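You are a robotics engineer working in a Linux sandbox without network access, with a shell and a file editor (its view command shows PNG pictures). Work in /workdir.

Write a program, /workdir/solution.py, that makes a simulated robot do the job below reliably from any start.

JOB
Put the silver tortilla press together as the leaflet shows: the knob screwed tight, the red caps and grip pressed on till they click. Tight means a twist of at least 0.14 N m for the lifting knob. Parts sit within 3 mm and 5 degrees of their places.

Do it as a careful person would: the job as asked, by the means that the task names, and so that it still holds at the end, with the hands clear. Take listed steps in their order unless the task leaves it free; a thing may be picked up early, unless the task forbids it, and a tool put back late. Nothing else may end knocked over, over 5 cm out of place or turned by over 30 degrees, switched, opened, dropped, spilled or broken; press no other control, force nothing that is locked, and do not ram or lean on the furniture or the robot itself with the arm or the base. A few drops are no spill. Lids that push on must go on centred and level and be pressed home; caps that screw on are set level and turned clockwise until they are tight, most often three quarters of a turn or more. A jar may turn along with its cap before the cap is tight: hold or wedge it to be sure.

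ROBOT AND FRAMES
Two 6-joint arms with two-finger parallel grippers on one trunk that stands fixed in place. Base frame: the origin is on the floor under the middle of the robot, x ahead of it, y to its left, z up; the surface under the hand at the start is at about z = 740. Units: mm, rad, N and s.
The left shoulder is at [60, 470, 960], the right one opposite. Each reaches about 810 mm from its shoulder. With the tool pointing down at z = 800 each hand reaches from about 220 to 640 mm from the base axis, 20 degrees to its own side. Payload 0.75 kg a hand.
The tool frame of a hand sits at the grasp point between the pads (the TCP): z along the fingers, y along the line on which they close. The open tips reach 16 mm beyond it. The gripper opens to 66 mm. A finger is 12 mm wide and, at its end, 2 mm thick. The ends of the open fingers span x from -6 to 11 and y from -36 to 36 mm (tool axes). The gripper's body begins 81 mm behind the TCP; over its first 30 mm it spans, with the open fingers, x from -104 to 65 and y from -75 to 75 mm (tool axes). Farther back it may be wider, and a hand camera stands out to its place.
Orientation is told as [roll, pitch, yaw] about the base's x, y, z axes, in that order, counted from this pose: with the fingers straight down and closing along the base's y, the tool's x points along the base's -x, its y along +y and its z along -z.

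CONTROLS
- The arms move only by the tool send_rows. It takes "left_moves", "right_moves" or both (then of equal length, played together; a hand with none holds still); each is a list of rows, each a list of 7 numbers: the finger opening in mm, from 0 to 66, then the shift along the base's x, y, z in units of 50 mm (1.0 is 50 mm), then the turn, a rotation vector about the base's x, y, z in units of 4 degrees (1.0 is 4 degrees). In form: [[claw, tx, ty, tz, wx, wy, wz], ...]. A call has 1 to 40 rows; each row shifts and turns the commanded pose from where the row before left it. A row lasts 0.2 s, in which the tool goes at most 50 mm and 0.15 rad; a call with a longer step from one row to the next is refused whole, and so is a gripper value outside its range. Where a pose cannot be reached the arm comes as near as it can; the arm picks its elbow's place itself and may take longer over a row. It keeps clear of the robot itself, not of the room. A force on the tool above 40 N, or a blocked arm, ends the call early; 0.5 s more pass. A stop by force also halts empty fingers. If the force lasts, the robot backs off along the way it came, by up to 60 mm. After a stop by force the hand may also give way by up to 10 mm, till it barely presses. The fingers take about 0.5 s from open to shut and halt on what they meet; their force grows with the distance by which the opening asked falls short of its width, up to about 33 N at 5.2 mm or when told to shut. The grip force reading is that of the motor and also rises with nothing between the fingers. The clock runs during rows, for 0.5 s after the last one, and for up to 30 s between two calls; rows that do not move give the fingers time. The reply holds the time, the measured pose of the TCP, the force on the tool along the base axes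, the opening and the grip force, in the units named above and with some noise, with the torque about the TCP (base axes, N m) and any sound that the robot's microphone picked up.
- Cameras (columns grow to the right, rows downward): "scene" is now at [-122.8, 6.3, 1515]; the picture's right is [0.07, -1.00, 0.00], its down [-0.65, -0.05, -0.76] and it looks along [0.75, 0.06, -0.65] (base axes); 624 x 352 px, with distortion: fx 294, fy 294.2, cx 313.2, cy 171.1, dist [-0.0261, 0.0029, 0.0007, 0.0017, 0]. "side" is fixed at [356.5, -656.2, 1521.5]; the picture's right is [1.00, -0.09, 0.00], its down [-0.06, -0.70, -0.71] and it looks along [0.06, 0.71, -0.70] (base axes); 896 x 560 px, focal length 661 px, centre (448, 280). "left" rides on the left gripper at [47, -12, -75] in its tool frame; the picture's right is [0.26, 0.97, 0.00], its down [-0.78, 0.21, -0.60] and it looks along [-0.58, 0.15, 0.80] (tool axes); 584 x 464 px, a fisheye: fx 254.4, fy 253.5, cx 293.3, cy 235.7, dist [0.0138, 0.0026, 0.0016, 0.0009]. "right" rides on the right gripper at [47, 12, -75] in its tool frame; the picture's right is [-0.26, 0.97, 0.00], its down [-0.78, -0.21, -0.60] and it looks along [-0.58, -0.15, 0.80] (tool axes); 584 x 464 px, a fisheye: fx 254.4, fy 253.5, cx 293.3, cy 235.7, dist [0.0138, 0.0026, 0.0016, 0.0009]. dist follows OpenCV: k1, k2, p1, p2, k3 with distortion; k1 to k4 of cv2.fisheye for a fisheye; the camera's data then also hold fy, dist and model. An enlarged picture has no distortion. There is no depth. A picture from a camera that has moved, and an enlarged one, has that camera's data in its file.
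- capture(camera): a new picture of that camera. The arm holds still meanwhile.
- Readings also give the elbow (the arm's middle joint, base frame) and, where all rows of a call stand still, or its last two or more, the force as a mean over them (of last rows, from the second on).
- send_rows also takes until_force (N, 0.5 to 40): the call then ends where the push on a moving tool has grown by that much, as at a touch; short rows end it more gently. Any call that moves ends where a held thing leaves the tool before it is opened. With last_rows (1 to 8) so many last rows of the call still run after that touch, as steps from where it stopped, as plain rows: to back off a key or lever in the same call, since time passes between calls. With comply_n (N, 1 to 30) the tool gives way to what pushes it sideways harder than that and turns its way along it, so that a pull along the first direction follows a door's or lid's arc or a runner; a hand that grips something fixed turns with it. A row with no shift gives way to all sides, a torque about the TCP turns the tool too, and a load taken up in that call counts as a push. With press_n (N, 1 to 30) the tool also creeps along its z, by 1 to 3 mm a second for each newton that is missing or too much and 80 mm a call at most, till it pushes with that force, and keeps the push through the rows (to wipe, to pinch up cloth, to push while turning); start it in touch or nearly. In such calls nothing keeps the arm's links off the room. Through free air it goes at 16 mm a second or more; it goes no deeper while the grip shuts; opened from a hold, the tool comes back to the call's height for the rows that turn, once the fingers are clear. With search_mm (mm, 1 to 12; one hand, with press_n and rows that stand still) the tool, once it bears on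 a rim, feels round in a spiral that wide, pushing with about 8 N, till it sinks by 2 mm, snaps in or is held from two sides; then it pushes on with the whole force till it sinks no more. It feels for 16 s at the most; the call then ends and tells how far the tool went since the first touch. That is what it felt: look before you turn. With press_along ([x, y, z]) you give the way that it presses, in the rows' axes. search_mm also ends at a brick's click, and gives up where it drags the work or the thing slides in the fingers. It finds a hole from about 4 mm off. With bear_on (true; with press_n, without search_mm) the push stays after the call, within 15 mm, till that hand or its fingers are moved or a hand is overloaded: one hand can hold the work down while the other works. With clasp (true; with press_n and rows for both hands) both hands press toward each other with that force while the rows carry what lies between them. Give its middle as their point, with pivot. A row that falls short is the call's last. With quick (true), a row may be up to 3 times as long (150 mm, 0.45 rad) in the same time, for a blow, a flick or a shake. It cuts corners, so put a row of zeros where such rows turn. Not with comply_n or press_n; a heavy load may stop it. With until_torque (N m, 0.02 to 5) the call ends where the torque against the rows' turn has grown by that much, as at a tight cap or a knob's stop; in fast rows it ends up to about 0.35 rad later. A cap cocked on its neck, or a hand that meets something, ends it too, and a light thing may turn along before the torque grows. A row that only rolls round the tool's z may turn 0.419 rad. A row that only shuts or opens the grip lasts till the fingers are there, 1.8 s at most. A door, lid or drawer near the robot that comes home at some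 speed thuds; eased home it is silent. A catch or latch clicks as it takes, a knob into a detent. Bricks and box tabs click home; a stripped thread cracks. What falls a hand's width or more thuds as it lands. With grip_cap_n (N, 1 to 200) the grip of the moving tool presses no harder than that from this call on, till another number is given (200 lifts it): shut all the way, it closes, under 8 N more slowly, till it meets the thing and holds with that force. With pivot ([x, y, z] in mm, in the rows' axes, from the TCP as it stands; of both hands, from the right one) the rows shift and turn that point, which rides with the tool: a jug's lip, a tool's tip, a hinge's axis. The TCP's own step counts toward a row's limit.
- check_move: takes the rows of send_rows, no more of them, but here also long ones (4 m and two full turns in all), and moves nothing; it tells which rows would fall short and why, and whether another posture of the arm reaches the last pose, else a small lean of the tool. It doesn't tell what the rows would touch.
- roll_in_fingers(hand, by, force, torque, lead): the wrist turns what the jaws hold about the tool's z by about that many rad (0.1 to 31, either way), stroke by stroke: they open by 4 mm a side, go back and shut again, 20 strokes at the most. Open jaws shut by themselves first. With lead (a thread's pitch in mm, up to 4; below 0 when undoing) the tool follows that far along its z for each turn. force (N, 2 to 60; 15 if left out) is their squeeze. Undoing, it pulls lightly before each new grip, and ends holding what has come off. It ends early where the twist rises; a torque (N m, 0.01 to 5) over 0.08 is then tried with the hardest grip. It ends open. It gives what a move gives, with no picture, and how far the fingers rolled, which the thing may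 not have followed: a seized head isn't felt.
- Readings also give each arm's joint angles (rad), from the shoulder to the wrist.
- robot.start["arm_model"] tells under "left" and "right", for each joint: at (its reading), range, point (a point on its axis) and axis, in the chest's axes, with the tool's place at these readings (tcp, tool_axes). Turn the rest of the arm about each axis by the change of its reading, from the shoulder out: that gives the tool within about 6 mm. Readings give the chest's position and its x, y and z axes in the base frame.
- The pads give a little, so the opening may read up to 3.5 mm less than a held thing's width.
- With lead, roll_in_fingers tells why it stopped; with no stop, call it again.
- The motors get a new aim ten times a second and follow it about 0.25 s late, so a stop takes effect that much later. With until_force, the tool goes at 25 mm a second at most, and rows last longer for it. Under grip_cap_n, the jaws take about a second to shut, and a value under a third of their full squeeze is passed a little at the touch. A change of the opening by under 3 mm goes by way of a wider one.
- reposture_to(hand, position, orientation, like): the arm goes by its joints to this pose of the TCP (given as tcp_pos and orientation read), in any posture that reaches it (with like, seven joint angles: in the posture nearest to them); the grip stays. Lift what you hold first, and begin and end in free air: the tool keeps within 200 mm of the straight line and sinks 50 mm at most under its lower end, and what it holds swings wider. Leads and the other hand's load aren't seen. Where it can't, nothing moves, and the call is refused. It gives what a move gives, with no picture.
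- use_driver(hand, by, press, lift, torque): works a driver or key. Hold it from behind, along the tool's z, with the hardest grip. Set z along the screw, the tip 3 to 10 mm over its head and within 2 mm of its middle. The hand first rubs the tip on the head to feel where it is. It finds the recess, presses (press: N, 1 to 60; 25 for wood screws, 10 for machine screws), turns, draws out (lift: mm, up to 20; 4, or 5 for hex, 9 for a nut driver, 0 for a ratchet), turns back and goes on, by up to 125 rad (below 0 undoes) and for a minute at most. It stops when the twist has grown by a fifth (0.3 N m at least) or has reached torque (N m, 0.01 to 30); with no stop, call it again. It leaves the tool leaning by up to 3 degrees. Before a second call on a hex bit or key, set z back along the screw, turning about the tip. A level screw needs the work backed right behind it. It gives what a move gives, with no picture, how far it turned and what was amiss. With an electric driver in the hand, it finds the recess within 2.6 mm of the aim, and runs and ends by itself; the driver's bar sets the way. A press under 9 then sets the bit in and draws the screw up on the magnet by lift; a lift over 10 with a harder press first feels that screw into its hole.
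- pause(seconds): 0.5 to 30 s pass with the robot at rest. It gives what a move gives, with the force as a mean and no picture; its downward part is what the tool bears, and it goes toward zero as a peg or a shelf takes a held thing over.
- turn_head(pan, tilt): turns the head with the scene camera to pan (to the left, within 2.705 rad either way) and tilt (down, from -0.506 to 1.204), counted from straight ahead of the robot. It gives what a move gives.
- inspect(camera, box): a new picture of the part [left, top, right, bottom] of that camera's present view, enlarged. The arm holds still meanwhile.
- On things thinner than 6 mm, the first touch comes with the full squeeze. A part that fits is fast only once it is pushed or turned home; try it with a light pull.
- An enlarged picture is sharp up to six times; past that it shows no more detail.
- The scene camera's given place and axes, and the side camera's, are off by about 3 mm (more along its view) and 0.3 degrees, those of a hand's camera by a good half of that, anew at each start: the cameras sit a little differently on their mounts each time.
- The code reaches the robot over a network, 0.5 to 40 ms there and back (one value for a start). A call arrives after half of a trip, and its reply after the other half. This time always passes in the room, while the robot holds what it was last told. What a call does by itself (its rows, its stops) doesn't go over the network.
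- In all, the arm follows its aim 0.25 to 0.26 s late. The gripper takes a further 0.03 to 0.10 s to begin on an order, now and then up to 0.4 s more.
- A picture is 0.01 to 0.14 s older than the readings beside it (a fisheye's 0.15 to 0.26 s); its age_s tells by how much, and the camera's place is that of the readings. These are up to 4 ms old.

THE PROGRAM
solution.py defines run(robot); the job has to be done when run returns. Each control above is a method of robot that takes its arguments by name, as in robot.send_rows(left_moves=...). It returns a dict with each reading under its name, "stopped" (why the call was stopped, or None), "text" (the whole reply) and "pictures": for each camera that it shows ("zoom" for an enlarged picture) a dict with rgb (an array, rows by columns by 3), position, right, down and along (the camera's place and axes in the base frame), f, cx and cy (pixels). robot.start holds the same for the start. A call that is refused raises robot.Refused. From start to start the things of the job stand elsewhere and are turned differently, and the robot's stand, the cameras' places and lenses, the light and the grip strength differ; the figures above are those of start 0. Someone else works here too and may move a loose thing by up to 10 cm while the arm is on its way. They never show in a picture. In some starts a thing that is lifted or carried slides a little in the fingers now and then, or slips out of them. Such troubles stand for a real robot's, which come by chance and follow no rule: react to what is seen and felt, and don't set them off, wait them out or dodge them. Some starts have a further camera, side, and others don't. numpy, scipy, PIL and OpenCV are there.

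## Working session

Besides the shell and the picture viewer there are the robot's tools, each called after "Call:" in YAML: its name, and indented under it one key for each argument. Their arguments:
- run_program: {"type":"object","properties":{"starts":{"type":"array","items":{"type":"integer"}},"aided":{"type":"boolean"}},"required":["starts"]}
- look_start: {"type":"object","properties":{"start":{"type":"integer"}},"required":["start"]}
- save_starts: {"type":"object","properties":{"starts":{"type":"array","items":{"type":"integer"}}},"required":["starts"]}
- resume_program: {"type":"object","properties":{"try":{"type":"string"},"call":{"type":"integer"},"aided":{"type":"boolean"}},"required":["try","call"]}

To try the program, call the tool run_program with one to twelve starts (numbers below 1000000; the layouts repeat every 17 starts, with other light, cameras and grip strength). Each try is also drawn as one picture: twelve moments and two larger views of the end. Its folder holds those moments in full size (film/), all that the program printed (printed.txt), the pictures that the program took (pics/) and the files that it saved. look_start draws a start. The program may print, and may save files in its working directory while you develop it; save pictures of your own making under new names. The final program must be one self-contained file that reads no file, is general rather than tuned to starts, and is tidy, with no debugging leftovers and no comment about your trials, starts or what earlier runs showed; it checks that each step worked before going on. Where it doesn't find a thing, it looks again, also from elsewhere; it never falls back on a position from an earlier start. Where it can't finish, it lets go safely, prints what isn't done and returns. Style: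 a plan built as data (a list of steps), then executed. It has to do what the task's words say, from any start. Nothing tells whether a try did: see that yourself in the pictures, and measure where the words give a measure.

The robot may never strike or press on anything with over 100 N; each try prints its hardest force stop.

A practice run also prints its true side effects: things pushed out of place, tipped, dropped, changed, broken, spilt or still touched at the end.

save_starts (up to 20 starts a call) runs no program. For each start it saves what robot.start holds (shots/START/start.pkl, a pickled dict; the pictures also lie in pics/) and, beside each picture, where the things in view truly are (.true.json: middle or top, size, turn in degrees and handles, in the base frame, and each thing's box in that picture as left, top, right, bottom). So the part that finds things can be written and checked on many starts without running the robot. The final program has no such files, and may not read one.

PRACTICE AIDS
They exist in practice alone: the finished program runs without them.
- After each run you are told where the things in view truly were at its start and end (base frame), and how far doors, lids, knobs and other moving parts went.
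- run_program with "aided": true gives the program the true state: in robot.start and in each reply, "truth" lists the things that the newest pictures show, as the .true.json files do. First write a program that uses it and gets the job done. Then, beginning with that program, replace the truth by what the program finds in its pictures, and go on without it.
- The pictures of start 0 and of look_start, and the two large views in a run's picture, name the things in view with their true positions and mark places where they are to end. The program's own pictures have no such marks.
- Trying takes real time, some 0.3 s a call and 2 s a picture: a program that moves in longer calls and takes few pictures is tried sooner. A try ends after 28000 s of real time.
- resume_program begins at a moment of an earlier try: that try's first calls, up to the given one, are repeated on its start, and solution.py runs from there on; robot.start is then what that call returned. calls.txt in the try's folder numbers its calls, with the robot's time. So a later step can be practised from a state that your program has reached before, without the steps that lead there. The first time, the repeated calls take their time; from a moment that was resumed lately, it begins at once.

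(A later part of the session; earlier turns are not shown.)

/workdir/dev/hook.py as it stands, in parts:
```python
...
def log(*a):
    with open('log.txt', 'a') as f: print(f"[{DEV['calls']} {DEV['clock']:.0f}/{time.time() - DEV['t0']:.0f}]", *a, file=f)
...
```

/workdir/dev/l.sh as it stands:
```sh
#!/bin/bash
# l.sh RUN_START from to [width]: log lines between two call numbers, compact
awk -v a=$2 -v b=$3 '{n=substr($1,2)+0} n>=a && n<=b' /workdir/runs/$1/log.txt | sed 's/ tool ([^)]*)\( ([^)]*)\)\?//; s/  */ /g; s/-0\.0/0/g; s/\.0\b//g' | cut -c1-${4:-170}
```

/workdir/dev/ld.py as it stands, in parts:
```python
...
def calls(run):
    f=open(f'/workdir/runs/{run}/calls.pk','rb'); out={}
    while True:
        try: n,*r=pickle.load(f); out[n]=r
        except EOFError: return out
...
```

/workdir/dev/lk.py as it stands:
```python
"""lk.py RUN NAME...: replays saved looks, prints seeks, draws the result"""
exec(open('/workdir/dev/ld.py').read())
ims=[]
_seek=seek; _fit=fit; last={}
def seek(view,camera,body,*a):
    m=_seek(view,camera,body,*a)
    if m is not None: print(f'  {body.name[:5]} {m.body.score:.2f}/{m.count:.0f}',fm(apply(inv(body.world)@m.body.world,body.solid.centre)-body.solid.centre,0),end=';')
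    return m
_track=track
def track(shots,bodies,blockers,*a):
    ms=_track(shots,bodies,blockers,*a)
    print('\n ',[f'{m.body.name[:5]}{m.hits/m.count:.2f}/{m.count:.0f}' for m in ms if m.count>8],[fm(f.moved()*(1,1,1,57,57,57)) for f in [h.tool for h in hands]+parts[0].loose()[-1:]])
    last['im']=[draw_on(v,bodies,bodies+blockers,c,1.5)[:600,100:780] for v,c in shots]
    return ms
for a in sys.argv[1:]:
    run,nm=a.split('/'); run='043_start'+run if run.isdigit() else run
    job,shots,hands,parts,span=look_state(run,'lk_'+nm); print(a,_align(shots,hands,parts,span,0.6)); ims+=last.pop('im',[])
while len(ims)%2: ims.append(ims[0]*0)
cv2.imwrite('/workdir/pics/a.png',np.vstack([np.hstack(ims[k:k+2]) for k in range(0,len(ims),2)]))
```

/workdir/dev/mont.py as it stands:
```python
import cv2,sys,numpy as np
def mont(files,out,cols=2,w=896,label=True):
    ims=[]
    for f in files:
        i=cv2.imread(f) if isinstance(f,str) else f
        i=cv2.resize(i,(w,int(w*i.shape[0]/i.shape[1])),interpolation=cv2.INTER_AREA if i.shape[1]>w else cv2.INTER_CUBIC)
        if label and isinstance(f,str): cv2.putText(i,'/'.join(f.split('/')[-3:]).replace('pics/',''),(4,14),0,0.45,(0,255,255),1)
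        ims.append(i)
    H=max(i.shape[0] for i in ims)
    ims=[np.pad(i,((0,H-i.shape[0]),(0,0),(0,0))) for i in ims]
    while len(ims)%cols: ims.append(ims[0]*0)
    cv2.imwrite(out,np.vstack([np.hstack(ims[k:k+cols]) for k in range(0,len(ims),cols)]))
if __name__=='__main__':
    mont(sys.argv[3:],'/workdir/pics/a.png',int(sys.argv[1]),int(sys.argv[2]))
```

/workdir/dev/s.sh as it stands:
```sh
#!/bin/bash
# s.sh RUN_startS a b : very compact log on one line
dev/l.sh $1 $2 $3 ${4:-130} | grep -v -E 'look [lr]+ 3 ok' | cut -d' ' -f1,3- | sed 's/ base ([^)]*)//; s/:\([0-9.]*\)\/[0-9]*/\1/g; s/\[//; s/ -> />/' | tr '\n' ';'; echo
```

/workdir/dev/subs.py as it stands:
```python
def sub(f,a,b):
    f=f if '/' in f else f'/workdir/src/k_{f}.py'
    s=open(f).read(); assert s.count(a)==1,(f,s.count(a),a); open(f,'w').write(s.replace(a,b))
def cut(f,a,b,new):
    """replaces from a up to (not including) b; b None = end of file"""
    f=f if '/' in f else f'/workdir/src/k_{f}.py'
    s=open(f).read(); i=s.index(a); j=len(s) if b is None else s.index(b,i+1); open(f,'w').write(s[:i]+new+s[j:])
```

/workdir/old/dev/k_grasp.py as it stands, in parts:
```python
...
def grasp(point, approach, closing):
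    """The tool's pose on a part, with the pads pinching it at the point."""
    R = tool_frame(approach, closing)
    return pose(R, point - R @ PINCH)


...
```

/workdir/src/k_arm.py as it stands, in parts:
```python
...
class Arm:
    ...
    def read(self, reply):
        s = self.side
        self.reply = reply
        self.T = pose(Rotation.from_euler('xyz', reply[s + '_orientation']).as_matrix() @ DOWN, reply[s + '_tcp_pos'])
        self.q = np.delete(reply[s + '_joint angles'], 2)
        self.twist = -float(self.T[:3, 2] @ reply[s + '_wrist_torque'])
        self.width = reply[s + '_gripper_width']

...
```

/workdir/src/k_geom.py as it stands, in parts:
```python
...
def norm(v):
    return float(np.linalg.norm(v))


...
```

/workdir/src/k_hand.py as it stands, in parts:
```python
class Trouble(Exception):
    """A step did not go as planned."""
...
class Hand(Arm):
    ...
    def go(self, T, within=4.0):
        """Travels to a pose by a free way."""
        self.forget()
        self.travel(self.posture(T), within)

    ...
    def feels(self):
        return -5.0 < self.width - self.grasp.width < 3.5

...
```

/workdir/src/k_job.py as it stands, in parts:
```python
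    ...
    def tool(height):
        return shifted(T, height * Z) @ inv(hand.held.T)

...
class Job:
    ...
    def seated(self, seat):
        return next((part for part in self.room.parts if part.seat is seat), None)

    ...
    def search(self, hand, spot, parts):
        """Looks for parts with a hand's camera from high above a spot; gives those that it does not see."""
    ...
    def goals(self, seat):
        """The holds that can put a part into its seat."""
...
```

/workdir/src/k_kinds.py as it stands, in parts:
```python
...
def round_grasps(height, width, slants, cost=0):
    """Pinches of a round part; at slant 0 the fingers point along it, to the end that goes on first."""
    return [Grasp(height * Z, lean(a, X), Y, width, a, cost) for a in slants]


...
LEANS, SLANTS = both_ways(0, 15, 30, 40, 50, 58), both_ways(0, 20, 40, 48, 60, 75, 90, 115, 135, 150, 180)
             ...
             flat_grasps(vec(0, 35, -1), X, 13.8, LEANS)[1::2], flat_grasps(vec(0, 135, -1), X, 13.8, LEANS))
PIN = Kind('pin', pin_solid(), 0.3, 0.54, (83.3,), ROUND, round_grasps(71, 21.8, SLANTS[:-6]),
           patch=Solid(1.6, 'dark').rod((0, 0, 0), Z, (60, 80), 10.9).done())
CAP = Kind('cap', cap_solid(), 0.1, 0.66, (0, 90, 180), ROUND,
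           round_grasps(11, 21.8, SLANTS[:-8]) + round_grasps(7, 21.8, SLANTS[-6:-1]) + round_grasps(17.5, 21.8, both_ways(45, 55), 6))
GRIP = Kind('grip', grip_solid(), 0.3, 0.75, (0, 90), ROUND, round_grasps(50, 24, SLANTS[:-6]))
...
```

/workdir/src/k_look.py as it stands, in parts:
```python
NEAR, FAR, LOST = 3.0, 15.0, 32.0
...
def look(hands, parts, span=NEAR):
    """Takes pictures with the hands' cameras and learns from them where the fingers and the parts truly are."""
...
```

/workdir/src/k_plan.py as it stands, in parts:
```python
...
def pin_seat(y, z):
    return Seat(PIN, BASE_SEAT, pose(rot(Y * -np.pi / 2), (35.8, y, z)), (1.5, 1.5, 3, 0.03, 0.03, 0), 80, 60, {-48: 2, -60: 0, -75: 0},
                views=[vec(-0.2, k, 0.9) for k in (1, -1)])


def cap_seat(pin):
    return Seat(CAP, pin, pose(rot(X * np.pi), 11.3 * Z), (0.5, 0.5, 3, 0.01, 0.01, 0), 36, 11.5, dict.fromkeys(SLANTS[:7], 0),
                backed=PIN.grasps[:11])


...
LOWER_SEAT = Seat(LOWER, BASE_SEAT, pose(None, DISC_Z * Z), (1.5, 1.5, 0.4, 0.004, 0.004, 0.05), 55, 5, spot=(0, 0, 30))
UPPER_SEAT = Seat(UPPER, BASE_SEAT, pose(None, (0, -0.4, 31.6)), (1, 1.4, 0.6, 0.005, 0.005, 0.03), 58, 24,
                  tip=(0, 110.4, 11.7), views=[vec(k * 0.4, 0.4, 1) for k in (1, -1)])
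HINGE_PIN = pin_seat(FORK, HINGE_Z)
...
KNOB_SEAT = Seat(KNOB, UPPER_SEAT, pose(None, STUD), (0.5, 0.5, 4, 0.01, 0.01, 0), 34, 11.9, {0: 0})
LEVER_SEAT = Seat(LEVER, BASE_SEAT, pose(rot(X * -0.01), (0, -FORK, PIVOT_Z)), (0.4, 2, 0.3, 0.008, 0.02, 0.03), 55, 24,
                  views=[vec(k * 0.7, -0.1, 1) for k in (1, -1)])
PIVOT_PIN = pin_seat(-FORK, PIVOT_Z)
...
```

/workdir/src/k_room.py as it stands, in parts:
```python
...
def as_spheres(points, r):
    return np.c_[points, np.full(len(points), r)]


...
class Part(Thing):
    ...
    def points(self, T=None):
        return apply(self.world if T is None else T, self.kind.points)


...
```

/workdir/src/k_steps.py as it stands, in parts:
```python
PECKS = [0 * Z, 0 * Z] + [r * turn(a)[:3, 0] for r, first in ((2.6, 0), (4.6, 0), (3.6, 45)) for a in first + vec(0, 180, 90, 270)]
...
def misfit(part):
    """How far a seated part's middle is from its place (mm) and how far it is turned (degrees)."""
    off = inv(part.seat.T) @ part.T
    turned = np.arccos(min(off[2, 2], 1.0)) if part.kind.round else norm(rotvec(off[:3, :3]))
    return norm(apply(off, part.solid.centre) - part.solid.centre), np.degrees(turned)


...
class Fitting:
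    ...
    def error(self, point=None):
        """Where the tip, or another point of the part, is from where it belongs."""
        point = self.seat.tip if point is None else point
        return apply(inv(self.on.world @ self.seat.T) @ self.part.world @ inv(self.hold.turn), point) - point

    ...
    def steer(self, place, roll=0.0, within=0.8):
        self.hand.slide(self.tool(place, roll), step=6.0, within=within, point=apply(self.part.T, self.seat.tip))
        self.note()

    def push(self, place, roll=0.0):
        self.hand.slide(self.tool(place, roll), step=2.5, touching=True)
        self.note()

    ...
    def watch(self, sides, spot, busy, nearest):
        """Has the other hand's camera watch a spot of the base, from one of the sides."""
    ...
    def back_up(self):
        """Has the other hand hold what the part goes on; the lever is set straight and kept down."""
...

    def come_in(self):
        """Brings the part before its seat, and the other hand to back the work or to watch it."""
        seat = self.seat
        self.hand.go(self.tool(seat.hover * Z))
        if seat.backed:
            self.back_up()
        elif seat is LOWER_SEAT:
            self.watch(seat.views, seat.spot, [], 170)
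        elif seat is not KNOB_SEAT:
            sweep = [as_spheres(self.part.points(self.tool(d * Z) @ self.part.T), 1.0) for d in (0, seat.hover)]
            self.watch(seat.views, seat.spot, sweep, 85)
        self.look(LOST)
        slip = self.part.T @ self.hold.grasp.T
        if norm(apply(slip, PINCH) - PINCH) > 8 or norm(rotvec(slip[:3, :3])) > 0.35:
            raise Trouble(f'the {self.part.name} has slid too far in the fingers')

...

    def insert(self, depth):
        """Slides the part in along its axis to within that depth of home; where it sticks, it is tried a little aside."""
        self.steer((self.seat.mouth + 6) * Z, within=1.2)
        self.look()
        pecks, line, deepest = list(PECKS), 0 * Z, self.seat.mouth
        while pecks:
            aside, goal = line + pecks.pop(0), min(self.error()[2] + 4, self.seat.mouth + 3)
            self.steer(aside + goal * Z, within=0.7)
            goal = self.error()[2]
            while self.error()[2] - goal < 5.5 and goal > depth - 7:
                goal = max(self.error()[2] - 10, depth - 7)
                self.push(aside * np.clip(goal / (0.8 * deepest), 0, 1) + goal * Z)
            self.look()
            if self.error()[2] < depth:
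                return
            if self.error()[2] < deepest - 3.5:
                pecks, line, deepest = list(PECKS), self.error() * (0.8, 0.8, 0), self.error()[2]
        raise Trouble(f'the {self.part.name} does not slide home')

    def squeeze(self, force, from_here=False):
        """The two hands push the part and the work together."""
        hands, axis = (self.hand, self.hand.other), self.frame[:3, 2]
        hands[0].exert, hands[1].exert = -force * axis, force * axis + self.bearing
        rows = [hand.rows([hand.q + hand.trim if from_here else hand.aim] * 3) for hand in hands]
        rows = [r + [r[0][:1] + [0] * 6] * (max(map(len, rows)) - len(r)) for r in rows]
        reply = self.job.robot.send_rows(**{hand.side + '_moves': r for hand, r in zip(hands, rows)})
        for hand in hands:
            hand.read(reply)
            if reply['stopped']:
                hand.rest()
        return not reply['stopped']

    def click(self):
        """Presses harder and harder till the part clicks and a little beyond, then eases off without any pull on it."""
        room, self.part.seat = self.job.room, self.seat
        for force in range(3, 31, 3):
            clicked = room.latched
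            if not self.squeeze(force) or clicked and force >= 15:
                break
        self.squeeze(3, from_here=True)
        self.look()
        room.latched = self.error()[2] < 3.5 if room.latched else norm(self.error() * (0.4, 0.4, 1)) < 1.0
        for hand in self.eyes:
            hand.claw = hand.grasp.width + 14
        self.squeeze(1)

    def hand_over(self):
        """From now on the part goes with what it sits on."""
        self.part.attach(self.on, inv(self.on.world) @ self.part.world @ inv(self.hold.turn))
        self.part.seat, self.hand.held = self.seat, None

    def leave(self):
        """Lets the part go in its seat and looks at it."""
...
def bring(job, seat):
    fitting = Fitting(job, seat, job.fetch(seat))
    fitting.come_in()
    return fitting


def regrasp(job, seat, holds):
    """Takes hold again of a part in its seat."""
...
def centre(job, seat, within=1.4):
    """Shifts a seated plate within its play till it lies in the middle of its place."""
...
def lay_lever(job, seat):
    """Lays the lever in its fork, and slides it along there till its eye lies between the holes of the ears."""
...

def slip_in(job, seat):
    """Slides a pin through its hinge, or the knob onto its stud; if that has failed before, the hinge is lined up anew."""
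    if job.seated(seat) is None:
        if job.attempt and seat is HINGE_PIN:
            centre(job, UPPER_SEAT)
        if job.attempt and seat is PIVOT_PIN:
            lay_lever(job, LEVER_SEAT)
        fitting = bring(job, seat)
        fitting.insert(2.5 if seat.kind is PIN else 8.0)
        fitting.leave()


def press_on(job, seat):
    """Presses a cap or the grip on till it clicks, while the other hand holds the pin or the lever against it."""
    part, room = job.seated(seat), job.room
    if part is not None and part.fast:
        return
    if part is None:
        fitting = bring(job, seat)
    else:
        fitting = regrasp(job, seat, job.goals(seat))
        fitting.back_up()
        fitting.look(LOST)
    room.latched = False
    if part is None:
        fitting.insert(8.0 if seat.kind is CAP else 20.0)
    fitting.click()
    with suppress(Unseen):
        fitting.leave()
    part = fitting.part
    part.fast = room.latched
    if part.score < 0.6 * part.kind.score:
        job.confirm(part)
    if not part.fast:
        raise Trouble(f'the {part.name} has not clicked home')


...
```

View /workdir/pics/a.png

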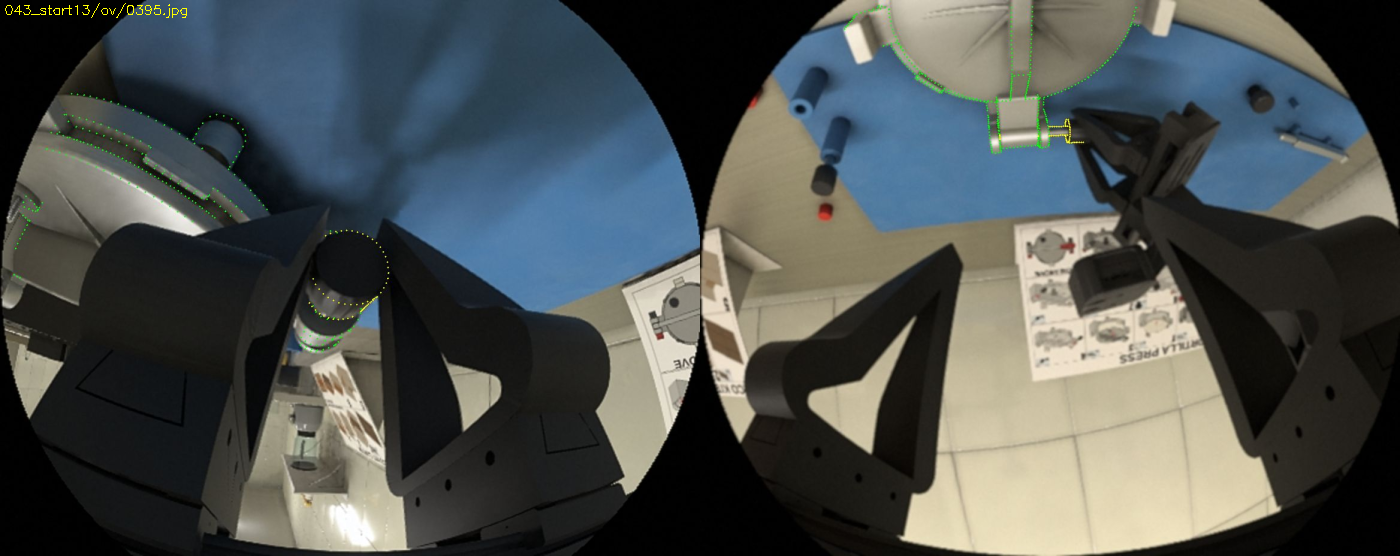

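```bash
cd /workdir && cat > dev/pins.py <<'P'
import sys,re,glob
steps=sys.argv[2].split(',')
for f in sorted(glob.glob(f'/workdir/runs/{sys.argv[1]}_start*/log.txt')):
    t=open(f).read()
    for blk in re.split(r'\] STEP ',t)[1:]:
        if blk.split()[0] in steps:
            tk=re.findall(r'take (\w)\w+ (pin|cap|grip|knob) .*? (s-?\d+)',blk); i=blk.find('steer')
            seq=[]
            for l in blk[max(i-20,0):].split('\n'):
                m=re.search(r'(steer|push) \((.*?)\) -> \((.*?)\)',l)
                if m and m[1]=='push': seq.append(f'{float(m[3].split()[2]):.0f}')
                m=re.search(r'  error \((.*?)\)',l)
                if m: seq.append('['+' '.join(f'{float(x):.0f}' for x in m[1].split()).replace('-0','0')+']')
                if 'TROUBLE' in l: seq.append('T')
            print(f.split('/')[-2][9:],blk.split()[0],''.join(tk[-1][::2]) if tk else '',' '.join(seq)[:int(sys.argv[3]) if len(sys.argv)>3 else 170])
P
python3 dev/pins.py 043 3,9
```

```text
0 3 ls-75 [0 0 66] 54 44 34 25 15 5 -2 [0 -2 0]
0 9 ls-75 [-2 0 66] 54 46 38 30 21 12 3 -1 [0 0 -1]
10 3 ls-75 [0 -1 65] 54 44 35 26 17 8 0 0 [-2 1 -1]
11 3 rs-60 [12 -6 66] 56 47 38 29 21 13 5 -2 [-2 1 0]
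11 9 rs-60 [1 -1 66] 58 [-1 -1 58] 58 52 46 41 40 [-2 -2 40] 36 30 26 [-3 -1 26] 26 25 [-4 -2 26] 24 18 10 1 -0 [-2 -1 0]
12 3 ls-60 [2 1 66] 57 50 43 37 31 26 24 [-4 2 25] 25 [-3 1 25] 23 20 [-3 2 22] 15 4 0 [-3 1 1]
13 3 ls-75 [5 -5 66] 56 48 40 32 24 18 14 [-5 1 14] 18 [-4 1 18] 25 [-4 2 24] 27 [-4 2 27] 32 [-2 2 30] 36 [-4 1 32] 38 [-22 0 36] 33 27 19 17 [-3 -1 18] 20 [-2 1 19] 21 [-3 1 21] 2
2 3 ls-75 [0 -2 66] 56 48 39 29 20 10 -1 -2 [1 0 -1]
3 3 rs-60 [-12 0 71] 57 51 45 38 32 28 [-3 1 34] 32 28 [-1 0 32] 32 [-2 2 34] 28 18 10 2 -1 [1 2 -1]
3 9 rs-60 [-5 -1 68] 58 51 44 36 30 23 17 13 [-1 -2 14] 17 [-2 -2 17] 19 [-2 -2 20] 15 7 -1 -1 [-4 -2 1]
5 3 ls-60 [0 -2 67] 58 51 44 40 33 28 25 [-3 1 26] 21 17 [-2 1 17] 14 7 0 0 [-2 1 0]
6 3 rs-75 [-2 -1 67] 52 42 34 26 18 9 2 1 [2 -1 -1]
```

```bash
cd /workdir && python3 - <<'P'
exec(open('/workdir/dev/subs.py').read())
cut('steps','    def insert(self, depth):','    def squeeze','''    def thrust(self, aside, depth):
        """Pushes the part on for as long as it follows, steering against the sag that would make it bind."""
        goal = self.error()[2]
        while self.error()[2] - goal < 5.5 and goal > depth - 7:
            goal = max(self.error()[2] - 9, depth - 7)
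            line = aside * np.clip(goal / (0.8 * self.seat.mouth), 0.3, 1)
            self.push(line + np.clip(0.7 * (line - self.error()), -3, 3) * (1, 1, 0) + goal * Z)

    def insert(self, depth):
        """Slides the part in along its axis to within that depth of home; where it sticks, it is tried a little aside."""
        self.steer((self.seat.mouth + 6) * Z, within=1.2)
        self.look()
        pecks, deepest = list(PECKS), self.seat.mouth
        while pecks:
            aside = pecks.pop(0)
            self.steer(aside + min(self.error()[2] + 3, self.seat.mouth + 3) * Z, within=0.7)
            self.thrust(aside, depth)
            if not self.hand.feels() and self.error()[2] < self.seat.mouth - 9:
                self.hand_over()
                break
            self.look()
            if self.error()[2] < depth:
                return
            if self.error()[2] < deepest - 3.5:
                pecks, deepest = PECKS[1:], self.error()[2]
        raise Trouble(f'the {self.part.name} does not slide home')

''')
cut('steps','    def come_in(self):','        slip = self.part.T','''    def call_other(self):
        """Brings the other hand to back the work or to watch it."""
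        seat = self.seat
        if seat.backed:
            self.back_up()
        elif seat is LOWER_SEAT:
            self.watch(seat.views, seat.spot, [], 170)
        elif seat is not KNOB_SEAT:
            sweep = [as_spheres(self.part.points(self.tool(d * Z) @ self.part.T), 1.0) for d in (0, seat.hover)]
            self.watch(seat.views, seat.spot, sweep, 85)
        self.look(LOST)

    def come_in(self):
        """Brings the part before its seat."""
        self.hand.go(self.tool(self.seat.hover * Z))
        self.call_other()
''')
cut('steps','def slip_in(','def press_on','''def slip_in(job, seat):
    """Slides a pin through its hinge, or the knob onto its stud; if that has failed before, the hinge is lined up anew."""
    part, depth = job.seated(seat), 2.5 if seat.kind is PIN else 8.0
    if part is None:
        if job.attempt and seat is HINGE_PIN:
            centre(job, UPPER_SEAT)
        if job.attempt and seat is PIVOT_PIN:
            lay_lever(job, LEVER_SEAT)
        fitting = bring(job, seat)
    elif misfit(part)[0] > depth + 2:
        fitting = regrasp(job, seat, job.goals(seat))
        part.seat = None
        fitting.call_other()
    else:
        return
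    fitting.insert(depth)
    fitting.leave()


''')
sub('steps','''        fitting.back_up()
        fitting.look(LOST)
    room.latched''','''        fitting.call_other()
    room.latched''')
sub('plan','{-48: 2, -60: 0, -75: 0}','{-48: 4, -60: 0.7, -75: 0}')
P
grep -E 'STEP|hauled|TROUBLE|heard: [a-z]|  left;' runs/043_start11/log.txt | sed -n '4,$p' | sed 's/ [0-9]*\/[0-9]*\]//; s/stopped: None//; s/misfits.*\(cap([^)]*)\)/\1/; s/misfits.*//' | cut -c1-60 | tr '\n' ';'; grep -o '^\[[0-9]*\|base ([^)]*)$' runs/043_start11/log.txt | grep -B1 base | grep -v '^--' | paste - - | awk 'NR%5==1' | tr '\n\t' '; '
```

```text
[307   hauled (367,-15,746 y109 t6);[340   hauled (353,-35,746 y89 t6);[373   hauled (395,-37,746 y90 t6);[407   hauled (396,-36,746 y90 t6);[420 STEP 1 lay the lower plate on the base;[457   left; ;[457 STEP 2 lay the upper plate between the low ears;[506   left; ;[506 STEP 3 push a pin through the hinge;[552   left; ;[552 STEP 4 press a cap on the hinge pin;[597   ! send_rows  heard: snap ;[600   ! send_rows  heard: pop ;[604   ! send_rows  heard: snap ;[613   left; cap(1.2 0.1);[613 STEP 5 set the knob on its stud;[670   left; cap(1.9 0.0);[670 STEP 6 screw the knob tight;[746 STEP 7 centre the upper plate;[753 STEP 8 lay the lever between the tall ears;[806   left; cap(0.0 0.0);[806 STEP 9 push a pin through the lever;[897   left; cap(0.0 0.0);[897 STEP 10 press a cap on the lever pin;[1014   left; cap(2.3 0.2);[1014 STEP 11 press the grip on the lever;[1043 TROUBLE the right fingers shut to 0 mm, not 14 @ press;[1064 TROUBLE no hand can put the grip in its place @ press_;[1068 TROUBLE no hand can put the grip in its place @ press_;[438 base (395,-37,746 y90 t6);[488 base (395,-36,746 y90 t6);[546 base (396,-37,746 y90 t6);[653 base (396,-37,746 y89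 t6);[788 base (397,-37,746 y90 t6);[846 base (396,-37,746 y90 t6);[980 base (397,-37,746 y91 t6);
```

```bash
cd /workdir && dev/s.sh 043_start11 955 1043 100 | cut -c1-2300; ls runs/043_start11/ov | awk '$0>"0975" && $0<"1020"' | tr '\n' ' '
```

```text
955 look l 32 ok cap0.81 (0.3 2.7 5.7) ;962 pinched w20.7 off (-1.6 1 0.1 -0.1 -0.1 -0.1);967 take right pin (498,1,837 y-89 t91) s75 c0.4;971 look r 32 ok base0.63 upper0.55 lower0.75 lever0.53 pin0.65 p;977 pinched w20.9 off (-0.7 0.5 0.3 0.2 -0.4 0.1);980 look lr 32 ok base0.63 upper0.54 lower0.70 lever0.66 pin0.49;980 error (-2.9 3.6 39) mid (-3.1 3.9 39);981 steer (0 0 17.5)>(0.4 -0.8 18.5);984 error (4.2 -0.2 19.4) mid (3.6 -0.2 19.4);985 steer (0 0 14.5)>(-0.2 0.3 14.6);986 push (0 0 4.6)>(-0.1 2.4 8.2);987 push (0 0 1)>(-0.2 3.2 6.3);990 error (-0.7 -0.8 2.6) mid (-0.3 -1 2.6);991 squeeze 3>(-0.4 -0.9 1.7) False;992 squeeze 6>(-0.6 -0.6 1.6) False;993 squeeze 9>(-0.5 -0.6 1.4) False;994 squeeze 12>(-0.5 -0.7 1.4) False;995 squeeze 15>(-0.5 -0.7 1.3) False;996 squeeze 18>(-0.7 -0.3 0.9) False;997 squeeze 21>(-0.7 -0.3 0.8) False;998 squeeze 24>(-0.8 -0.2 0.8) False;999 squeeze 27>(-0.9 0 0.8) False;1000 squeeze 30>(-0.9 0 0.8) False;1001 squeeze 3>(-0.6 0 1.1) False;1004 error (0.1 0 0) mid (0.5 -0.2 0);1005 squeeze 1>(0.4 -2.1 -2.1) True;1014 look lr 15 ok base0.63 upper0.55 lower0.70 lever0.61 pin0.66;1014 left; misfits upper(2.3 0.1) lower(0.7 0.2) lever(0.8 1.7) pin(1 0.6) pin(1 0.5) kn;1014 STEP 11 press the grip on the lever;1015 take left grip (350,259,740 y-30 t0) s75 c3.3;1018 look l 32 ok grip0.89 (5 6.1 -2) ;1024 pinched w23 off (-0.3 0.1 0.6 -0.1 0 0.1);1029 take right lever (498,-36,837 y91 t6) s0 c1.5;1033 look r 32 ok base0.61 upper0.37 lower0.52 lever0.41 pin0.51 p;1037 look r 3 FAIL base0.38 upper0.34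 lower0.46 lever0.22 pin0.47;1037 look r 15 ok base0.57 upper0.44 lower0.54 lever0.65 pin0.69 ;1043 TROUBLE the right fingers shut to 0 mm, not 14 @ press_on bring come_in back_up tak;
0980.jpg 0984.jpg 0990.jpg 1004.jpg 1014.jpg 1018.jpg 
```

```bash
cd /workdir && cat > dev/caps.py <<'P'
import sys,re,glob
for f in sorted(glob.glob(f'/workdir/runs/{sys.argv[1]}_start*/log.txt')):
    for blk in re.split(r'\] STEP ',open(f).read())[1:]:
        if blk.split()[0] in ('4','10','11'):
            out=[]; force=0; tk={}
            for l in blk.split('\n'):
                m=re.search(r'(?:take|straighten) (\w)\w+ (\w+) .*?(s-?\d+) c',l)
                if m: last=m[2]; tk[last]=m[1]+m[3]
                m=re.search(r'pinched w\S+ off \((\S+) \S+ (\S+)',l)
                if m: tk[last]+=f'({m[1]},{m[2]})'
                m=re.search(r'squeeze (\d+)',l)
                if m:
                    force=int(m[1])
                    if force==3 and not out or out and out[-1]=='T': out.append(' '.join(k+v for k,v in tk.items() if k in('cap','pin','grip','lever')))
                m=re.search(r'heard: ([a-z]+)',l)
                if m: out.append(f'{m[1]}@{force}+')
                if 'TROUBLE' in l: out.append('T')
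            print(f.split('/')[-2][9:],blk.split()[0],*out,end='; ')
P
python3 dev/caps.py 043; grep -n 'FINGER' src/k_room.py src/k_kin.py | head -3
```

```text
0 4 caprs-40(0.5,0.4) pinls-75(-0.6,-0.7) snap@9+; 0 10 caprs40(-0.4,0.2) pinls-75(0.4,-0.3) snap@15+ pop@21+; 0 11 griprs75(-0.4,-0.5) leverls0(-0.4,-0.1); 10 4 caprs40(-3.7,2.6) pinls-60(-0.3,0.5) snap@3+ pop@12+ snap@3+ snap@3+; 11 4 capls40(-0.4,0.2) pinrs-75(0.1,-0.2) snap@6+ pop@15+ snap@3+; 11 10 capls48(-1.6,0.1) pinrs75(-0.7,0.3); 11 11 T T T; 12 4 caprs-40(2.8,0.1) pinls-60(-1.0,0.2) snap@6+; 2 4 caprs-40(0.3,0.4) pinls-60(-1.2,-0.3) snap@6+; 3 4 T capls48(-0.7,0.1) pinrs-75(-0.8,0.9) snap@3+; 3 10 capls-48(-1.4,-1.0) pinrs75(1.1,0.3) T capls40(-0.1,0.2) pinrs-75(-1.2,-0.1) snap@3+; 3 11 gripls75(-0.8,0.1) leverrs0(-0.2,-2.8) snap@6+; 5 4 caprs-40(-0.8,0.5) pinls-60(0.8,0.3) snap@9+; 6 4 capls48(-1.8,0.5) pinrs-75(-0.0,-1.1); src/k_room.py:20:FINGER = finger_balls()
```

```bash
cd /workdir && python3 - <<'P'
exec(open('/workdir/dev/subs.py').read())
cut('steps','    def click(self):','    def hand_over','''    def click(self):
        """Presses harder and harder till the part clicks, then eases off without any pull on it."""
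        room, self.part.seat = self.job.room, self.seat
        for _ in range(2):
            for force in range(3, 31, 3):
                if not self.squeeze(force) or room.latched:
                    break
            self.squeeze(3, from_here=True)
            if room.latched:
                break
        self.look()
        if not room.latched and self.job.attempt > 2:
            room.latched = norm(self.error() * (0.4, 0.4, 1)) < 1.0
        for hand in self.eyes:
            hand.claw = hand.grasp.width + 14
        self.squeeze(1)

''')
sub('kinds','round_grasps(71, 21.8','round_grasps(74, 21.8')
sub('kinds','round_grasps(11, 21.8','round_grasps(13, 21.8')
sub('plan','dict.fromkeys(SLANTS[:7], 0),','{a: max(abs(a) - 40, 0) / 8 for a in SLANTS[:7]},')
P
python3 - <<'P'
exec(open('/workdir/dev/ld.py').read())
from collections import Counter
c=Counter()
for s in (0,3,6,10,11):
    for n,(name,k,r) in calls(f'043_start{s}').items():
        if name=='capture': c[tuple(sorted(r))]+=1
        if 'snap' in r['text'] or 'pop' in r['text'] or r.get('heard'): print(s,n,name,r.get('heard'),end='; ')
print(c)
P
cd /workdir; dev/s.sh 043_start3 366 383 110; dev/s.sh 043_start8 44 57 110; dev/s.sh 043_start5 440 468 110 | tail -c 600;  dev/s.sh 043_start6 290 314 110 | tail -c 600
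```

```text
0 454 send_rows snap; 0 805 send_rows snap; 0 807 send_rows pop; 3 444 send_rows snap; 3 932 send_rows snap; 3 1003 send_rows snap; 10 536 send_rows snap; 10 539 send_rows pop; 10 541 pause snap; 10 544 send_rows snap; 11 597 send_rows snap; 11 600 send_rows pop; 11 604 send_rows snap; Counter({('stopped', 'taken', 'text'): 947})
368 look rl 15 ok base0.58 upper0.62 lower0.56 pin0.70 (2.4 0.5 -0.2) ;368 left; misfits upper(1.6 0.9) lower(2 0.6) pin(1.1 0.2);368 STEP 4 press a cap on the hinge pin;369 take left cap (305,148,740 y3 t0) s48 c1.5;373 look l 32 ok cap0.76 (0.4 -4.6 14.1) ;383 ! send_rows stopped: stopped in row 1 (left hand): the force on the tool passed its limit at 40;383 TROUBLE the left fingers shut to 35 mm, not 22 @ press_on bring fetch pick take pinch;
44 survey base(498,257,752 y88 t0) upper(620,47,752 y178 t1) lower(636,528,752 y90 t0) lever(499,623,;44 take left grip (404,112,752 y-178 t90) s-60 c0.5;48 look l 32 ok grip0.89 (-5.6 16.5 10.4) ;57 ! send_rows stopped: stopped in row 1 (left hand): the force on the tool passed its limit at 40 N;57 TROUBLE the left fingers shut to 35 mm, not 24 @ bring_near park hop pick take pinch;
>(0.1 1.5 0.4) True;446 squeeze 3>(-0.8 1.8 0.3) True;449 error (1.2 1.2 -0.5) mid (0.2 1.8 -0.6);450 squeeze 1>(1.1 1.9 -1.1) True;459 look rl 15 ok base0.65 upper0.59 lower0.63 pin0.72 cap0.74 (-7.5 -4.2 4);459 left; misfits upper(1.3 1) lower(0.5 0.3) pin(2.1 1.5) cap(2.6 0.1);459 STEP 5 set the knob on its stud;460 take right knob (551,-311,740 y4 t0) s0 c0.3;463 look r 32 ok knob0.89 (2 5.5 4.4) ;468 look r 3 FAIL knob0.02 (0 0 0) ;468 look r 15 FAIL knob0.02 (0 0 0) ;468 look r 32 FAIL knob0.02 (0 0 0) ;468 TROUBLE the knob is not where it should be @ slip_in bring fetch pick take look;
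291 error (-0.2 0.2 0.3) mid (0.1 0.1 -0.4);297 look rl 15 ok base0.53 upper0.56 lower0.56 (1.1 -1 0.6) ;297 left; misfits upper(0.5 0.5) lower(0.4 0.9);297 STEP 3 push a pin through the hinge;298 take right pin (439,-294,752 y-2 t1) s-60 c0.4;301 look r 32 ok pin0.50 (5.1 14 10.9) ;306 pinched w20.6 off (0.3 0.1 -0.3 0 0.2 -0.2);314 look rl 32 FAIL base0.54 upper0.55 lower0.56 pin0.19 (0 0 0) (0 0 0) slip(-;314 TROUBLE the pin is not where it should be @ slip_in bring come_in look look;
```

```bash
cd /workdir && dev/l.sh 043_start3 373 383 150; python3 - <<'P'
exec(open('/workdir/dev/ld.py').read())
for run,a,b in (('043_start3',376,383),('043_start8',52,57)):
    for n,(name,k,r) in calls(run).items():
        if a<=n<=b and name!='capture': print(n,name[:5],r['left_tcp_pos'],r['left_contact_force'],r['left_gripper_width'],end=' | ')
    print()
P
python3 dev/lk.py 6/314_32 | cut -c1-500; python3 dev/mont.py 2 700 runs/043_start3/ov/0373.jpg runs/043_start3/ov/037[6789].jpg; cp pics/a.png pics/b.png
```

```text
[373 540/1429] look l 32 ok cap:0.76/62 (0.4 -4.6 14.1) 
[377 544/1435] look l 3 ok cap:0.70/62 (-3.5 0.3 -2.6) 
[383 549/1441] ! send_rows stopped: stopped in row 1 (left hand): the force on the tool passed its limit at 40 N (the readings are from after the stop
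[383 549/1441] TROUBLE the left fingers shut to 35 mm, not 22 @ press_on bring fetch pick take pinch
376 pause [308.1, 159.8, 764.2] [-2.5, 2.3, 2.0] 44.2 | 378 send_ [300.2, 145.2, 755.1] [-0.5, 5.2, 5.2] 44.4 | 379 send_ [300.2, 145.2, 754.9] [3.5, 2.6, 8.9] 44.0 | 380 send_ [300.2, 145.1, 754.9] [3.3, 3.7, 13.1] 44.0 | 381 send_ [300.2, 145.1, 754.9] [2.8, 4.2, 12.6] 44.2 | 382 send_ [300.3, 144.9, 755.0] [4.2, 3.8, 16.5] 44.2 | 383 send_ [295.8, 146.3, 755.1] [-2.1, -1.1, 0.8] 34.8 | 
52 send_ [357.7, 123.9, 758.2] [-4.4, 6.7, 6.2] 46.4 | 53 send_ [359.1, 122.5, 758.3] [-3.7, 0.9, 6.1] 46.4 | 54 send_ [359.1, 122.5, 758.2] [-5.6, 0.0, 12.3] 46.4 | 55 send_ [359.1, 122.4, 758.1] [-5.6, 0.5, 16.3] 46.4 | 56 send_ [359.2, 122.7, 758.2] [-4.6, 0.8, 10.9] 45.8 | 57 send_ [359.6, 125.9, 758.0] [-0.2, 2.4, 1.0] 34.8 | 
  pin 0.50/96 (-0 0 2);  base 0.50/114 (11 -1 4);  upper 0.39/64 (3 -4 6);  lower 0.68/18 (16 -17 13);  base 0.56/267 (14 -0 3);  upper 0.59/117 (13 -5 -3);  lower 0.62/90 (15 -13 -2);  pin 0.45/12 (12 -26 10);
  ['base0.50/112', 'upper0.47/70', 'lower0.57/17', 'pin0.39/106', 'base0.59/281', 'upper0.60/199', 'lower0.57/142', 'pin0.53/127'] ['(3.3 0.9 2.3 1.6 2.1 -0.1)', '(-3.2 -1.4 0.3 1.2 0.4 0.6)', '(-0.0 0.1 -0.1 -0.2 -0.6 -0.4)']
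6/314_32 0.8523472473077996
```

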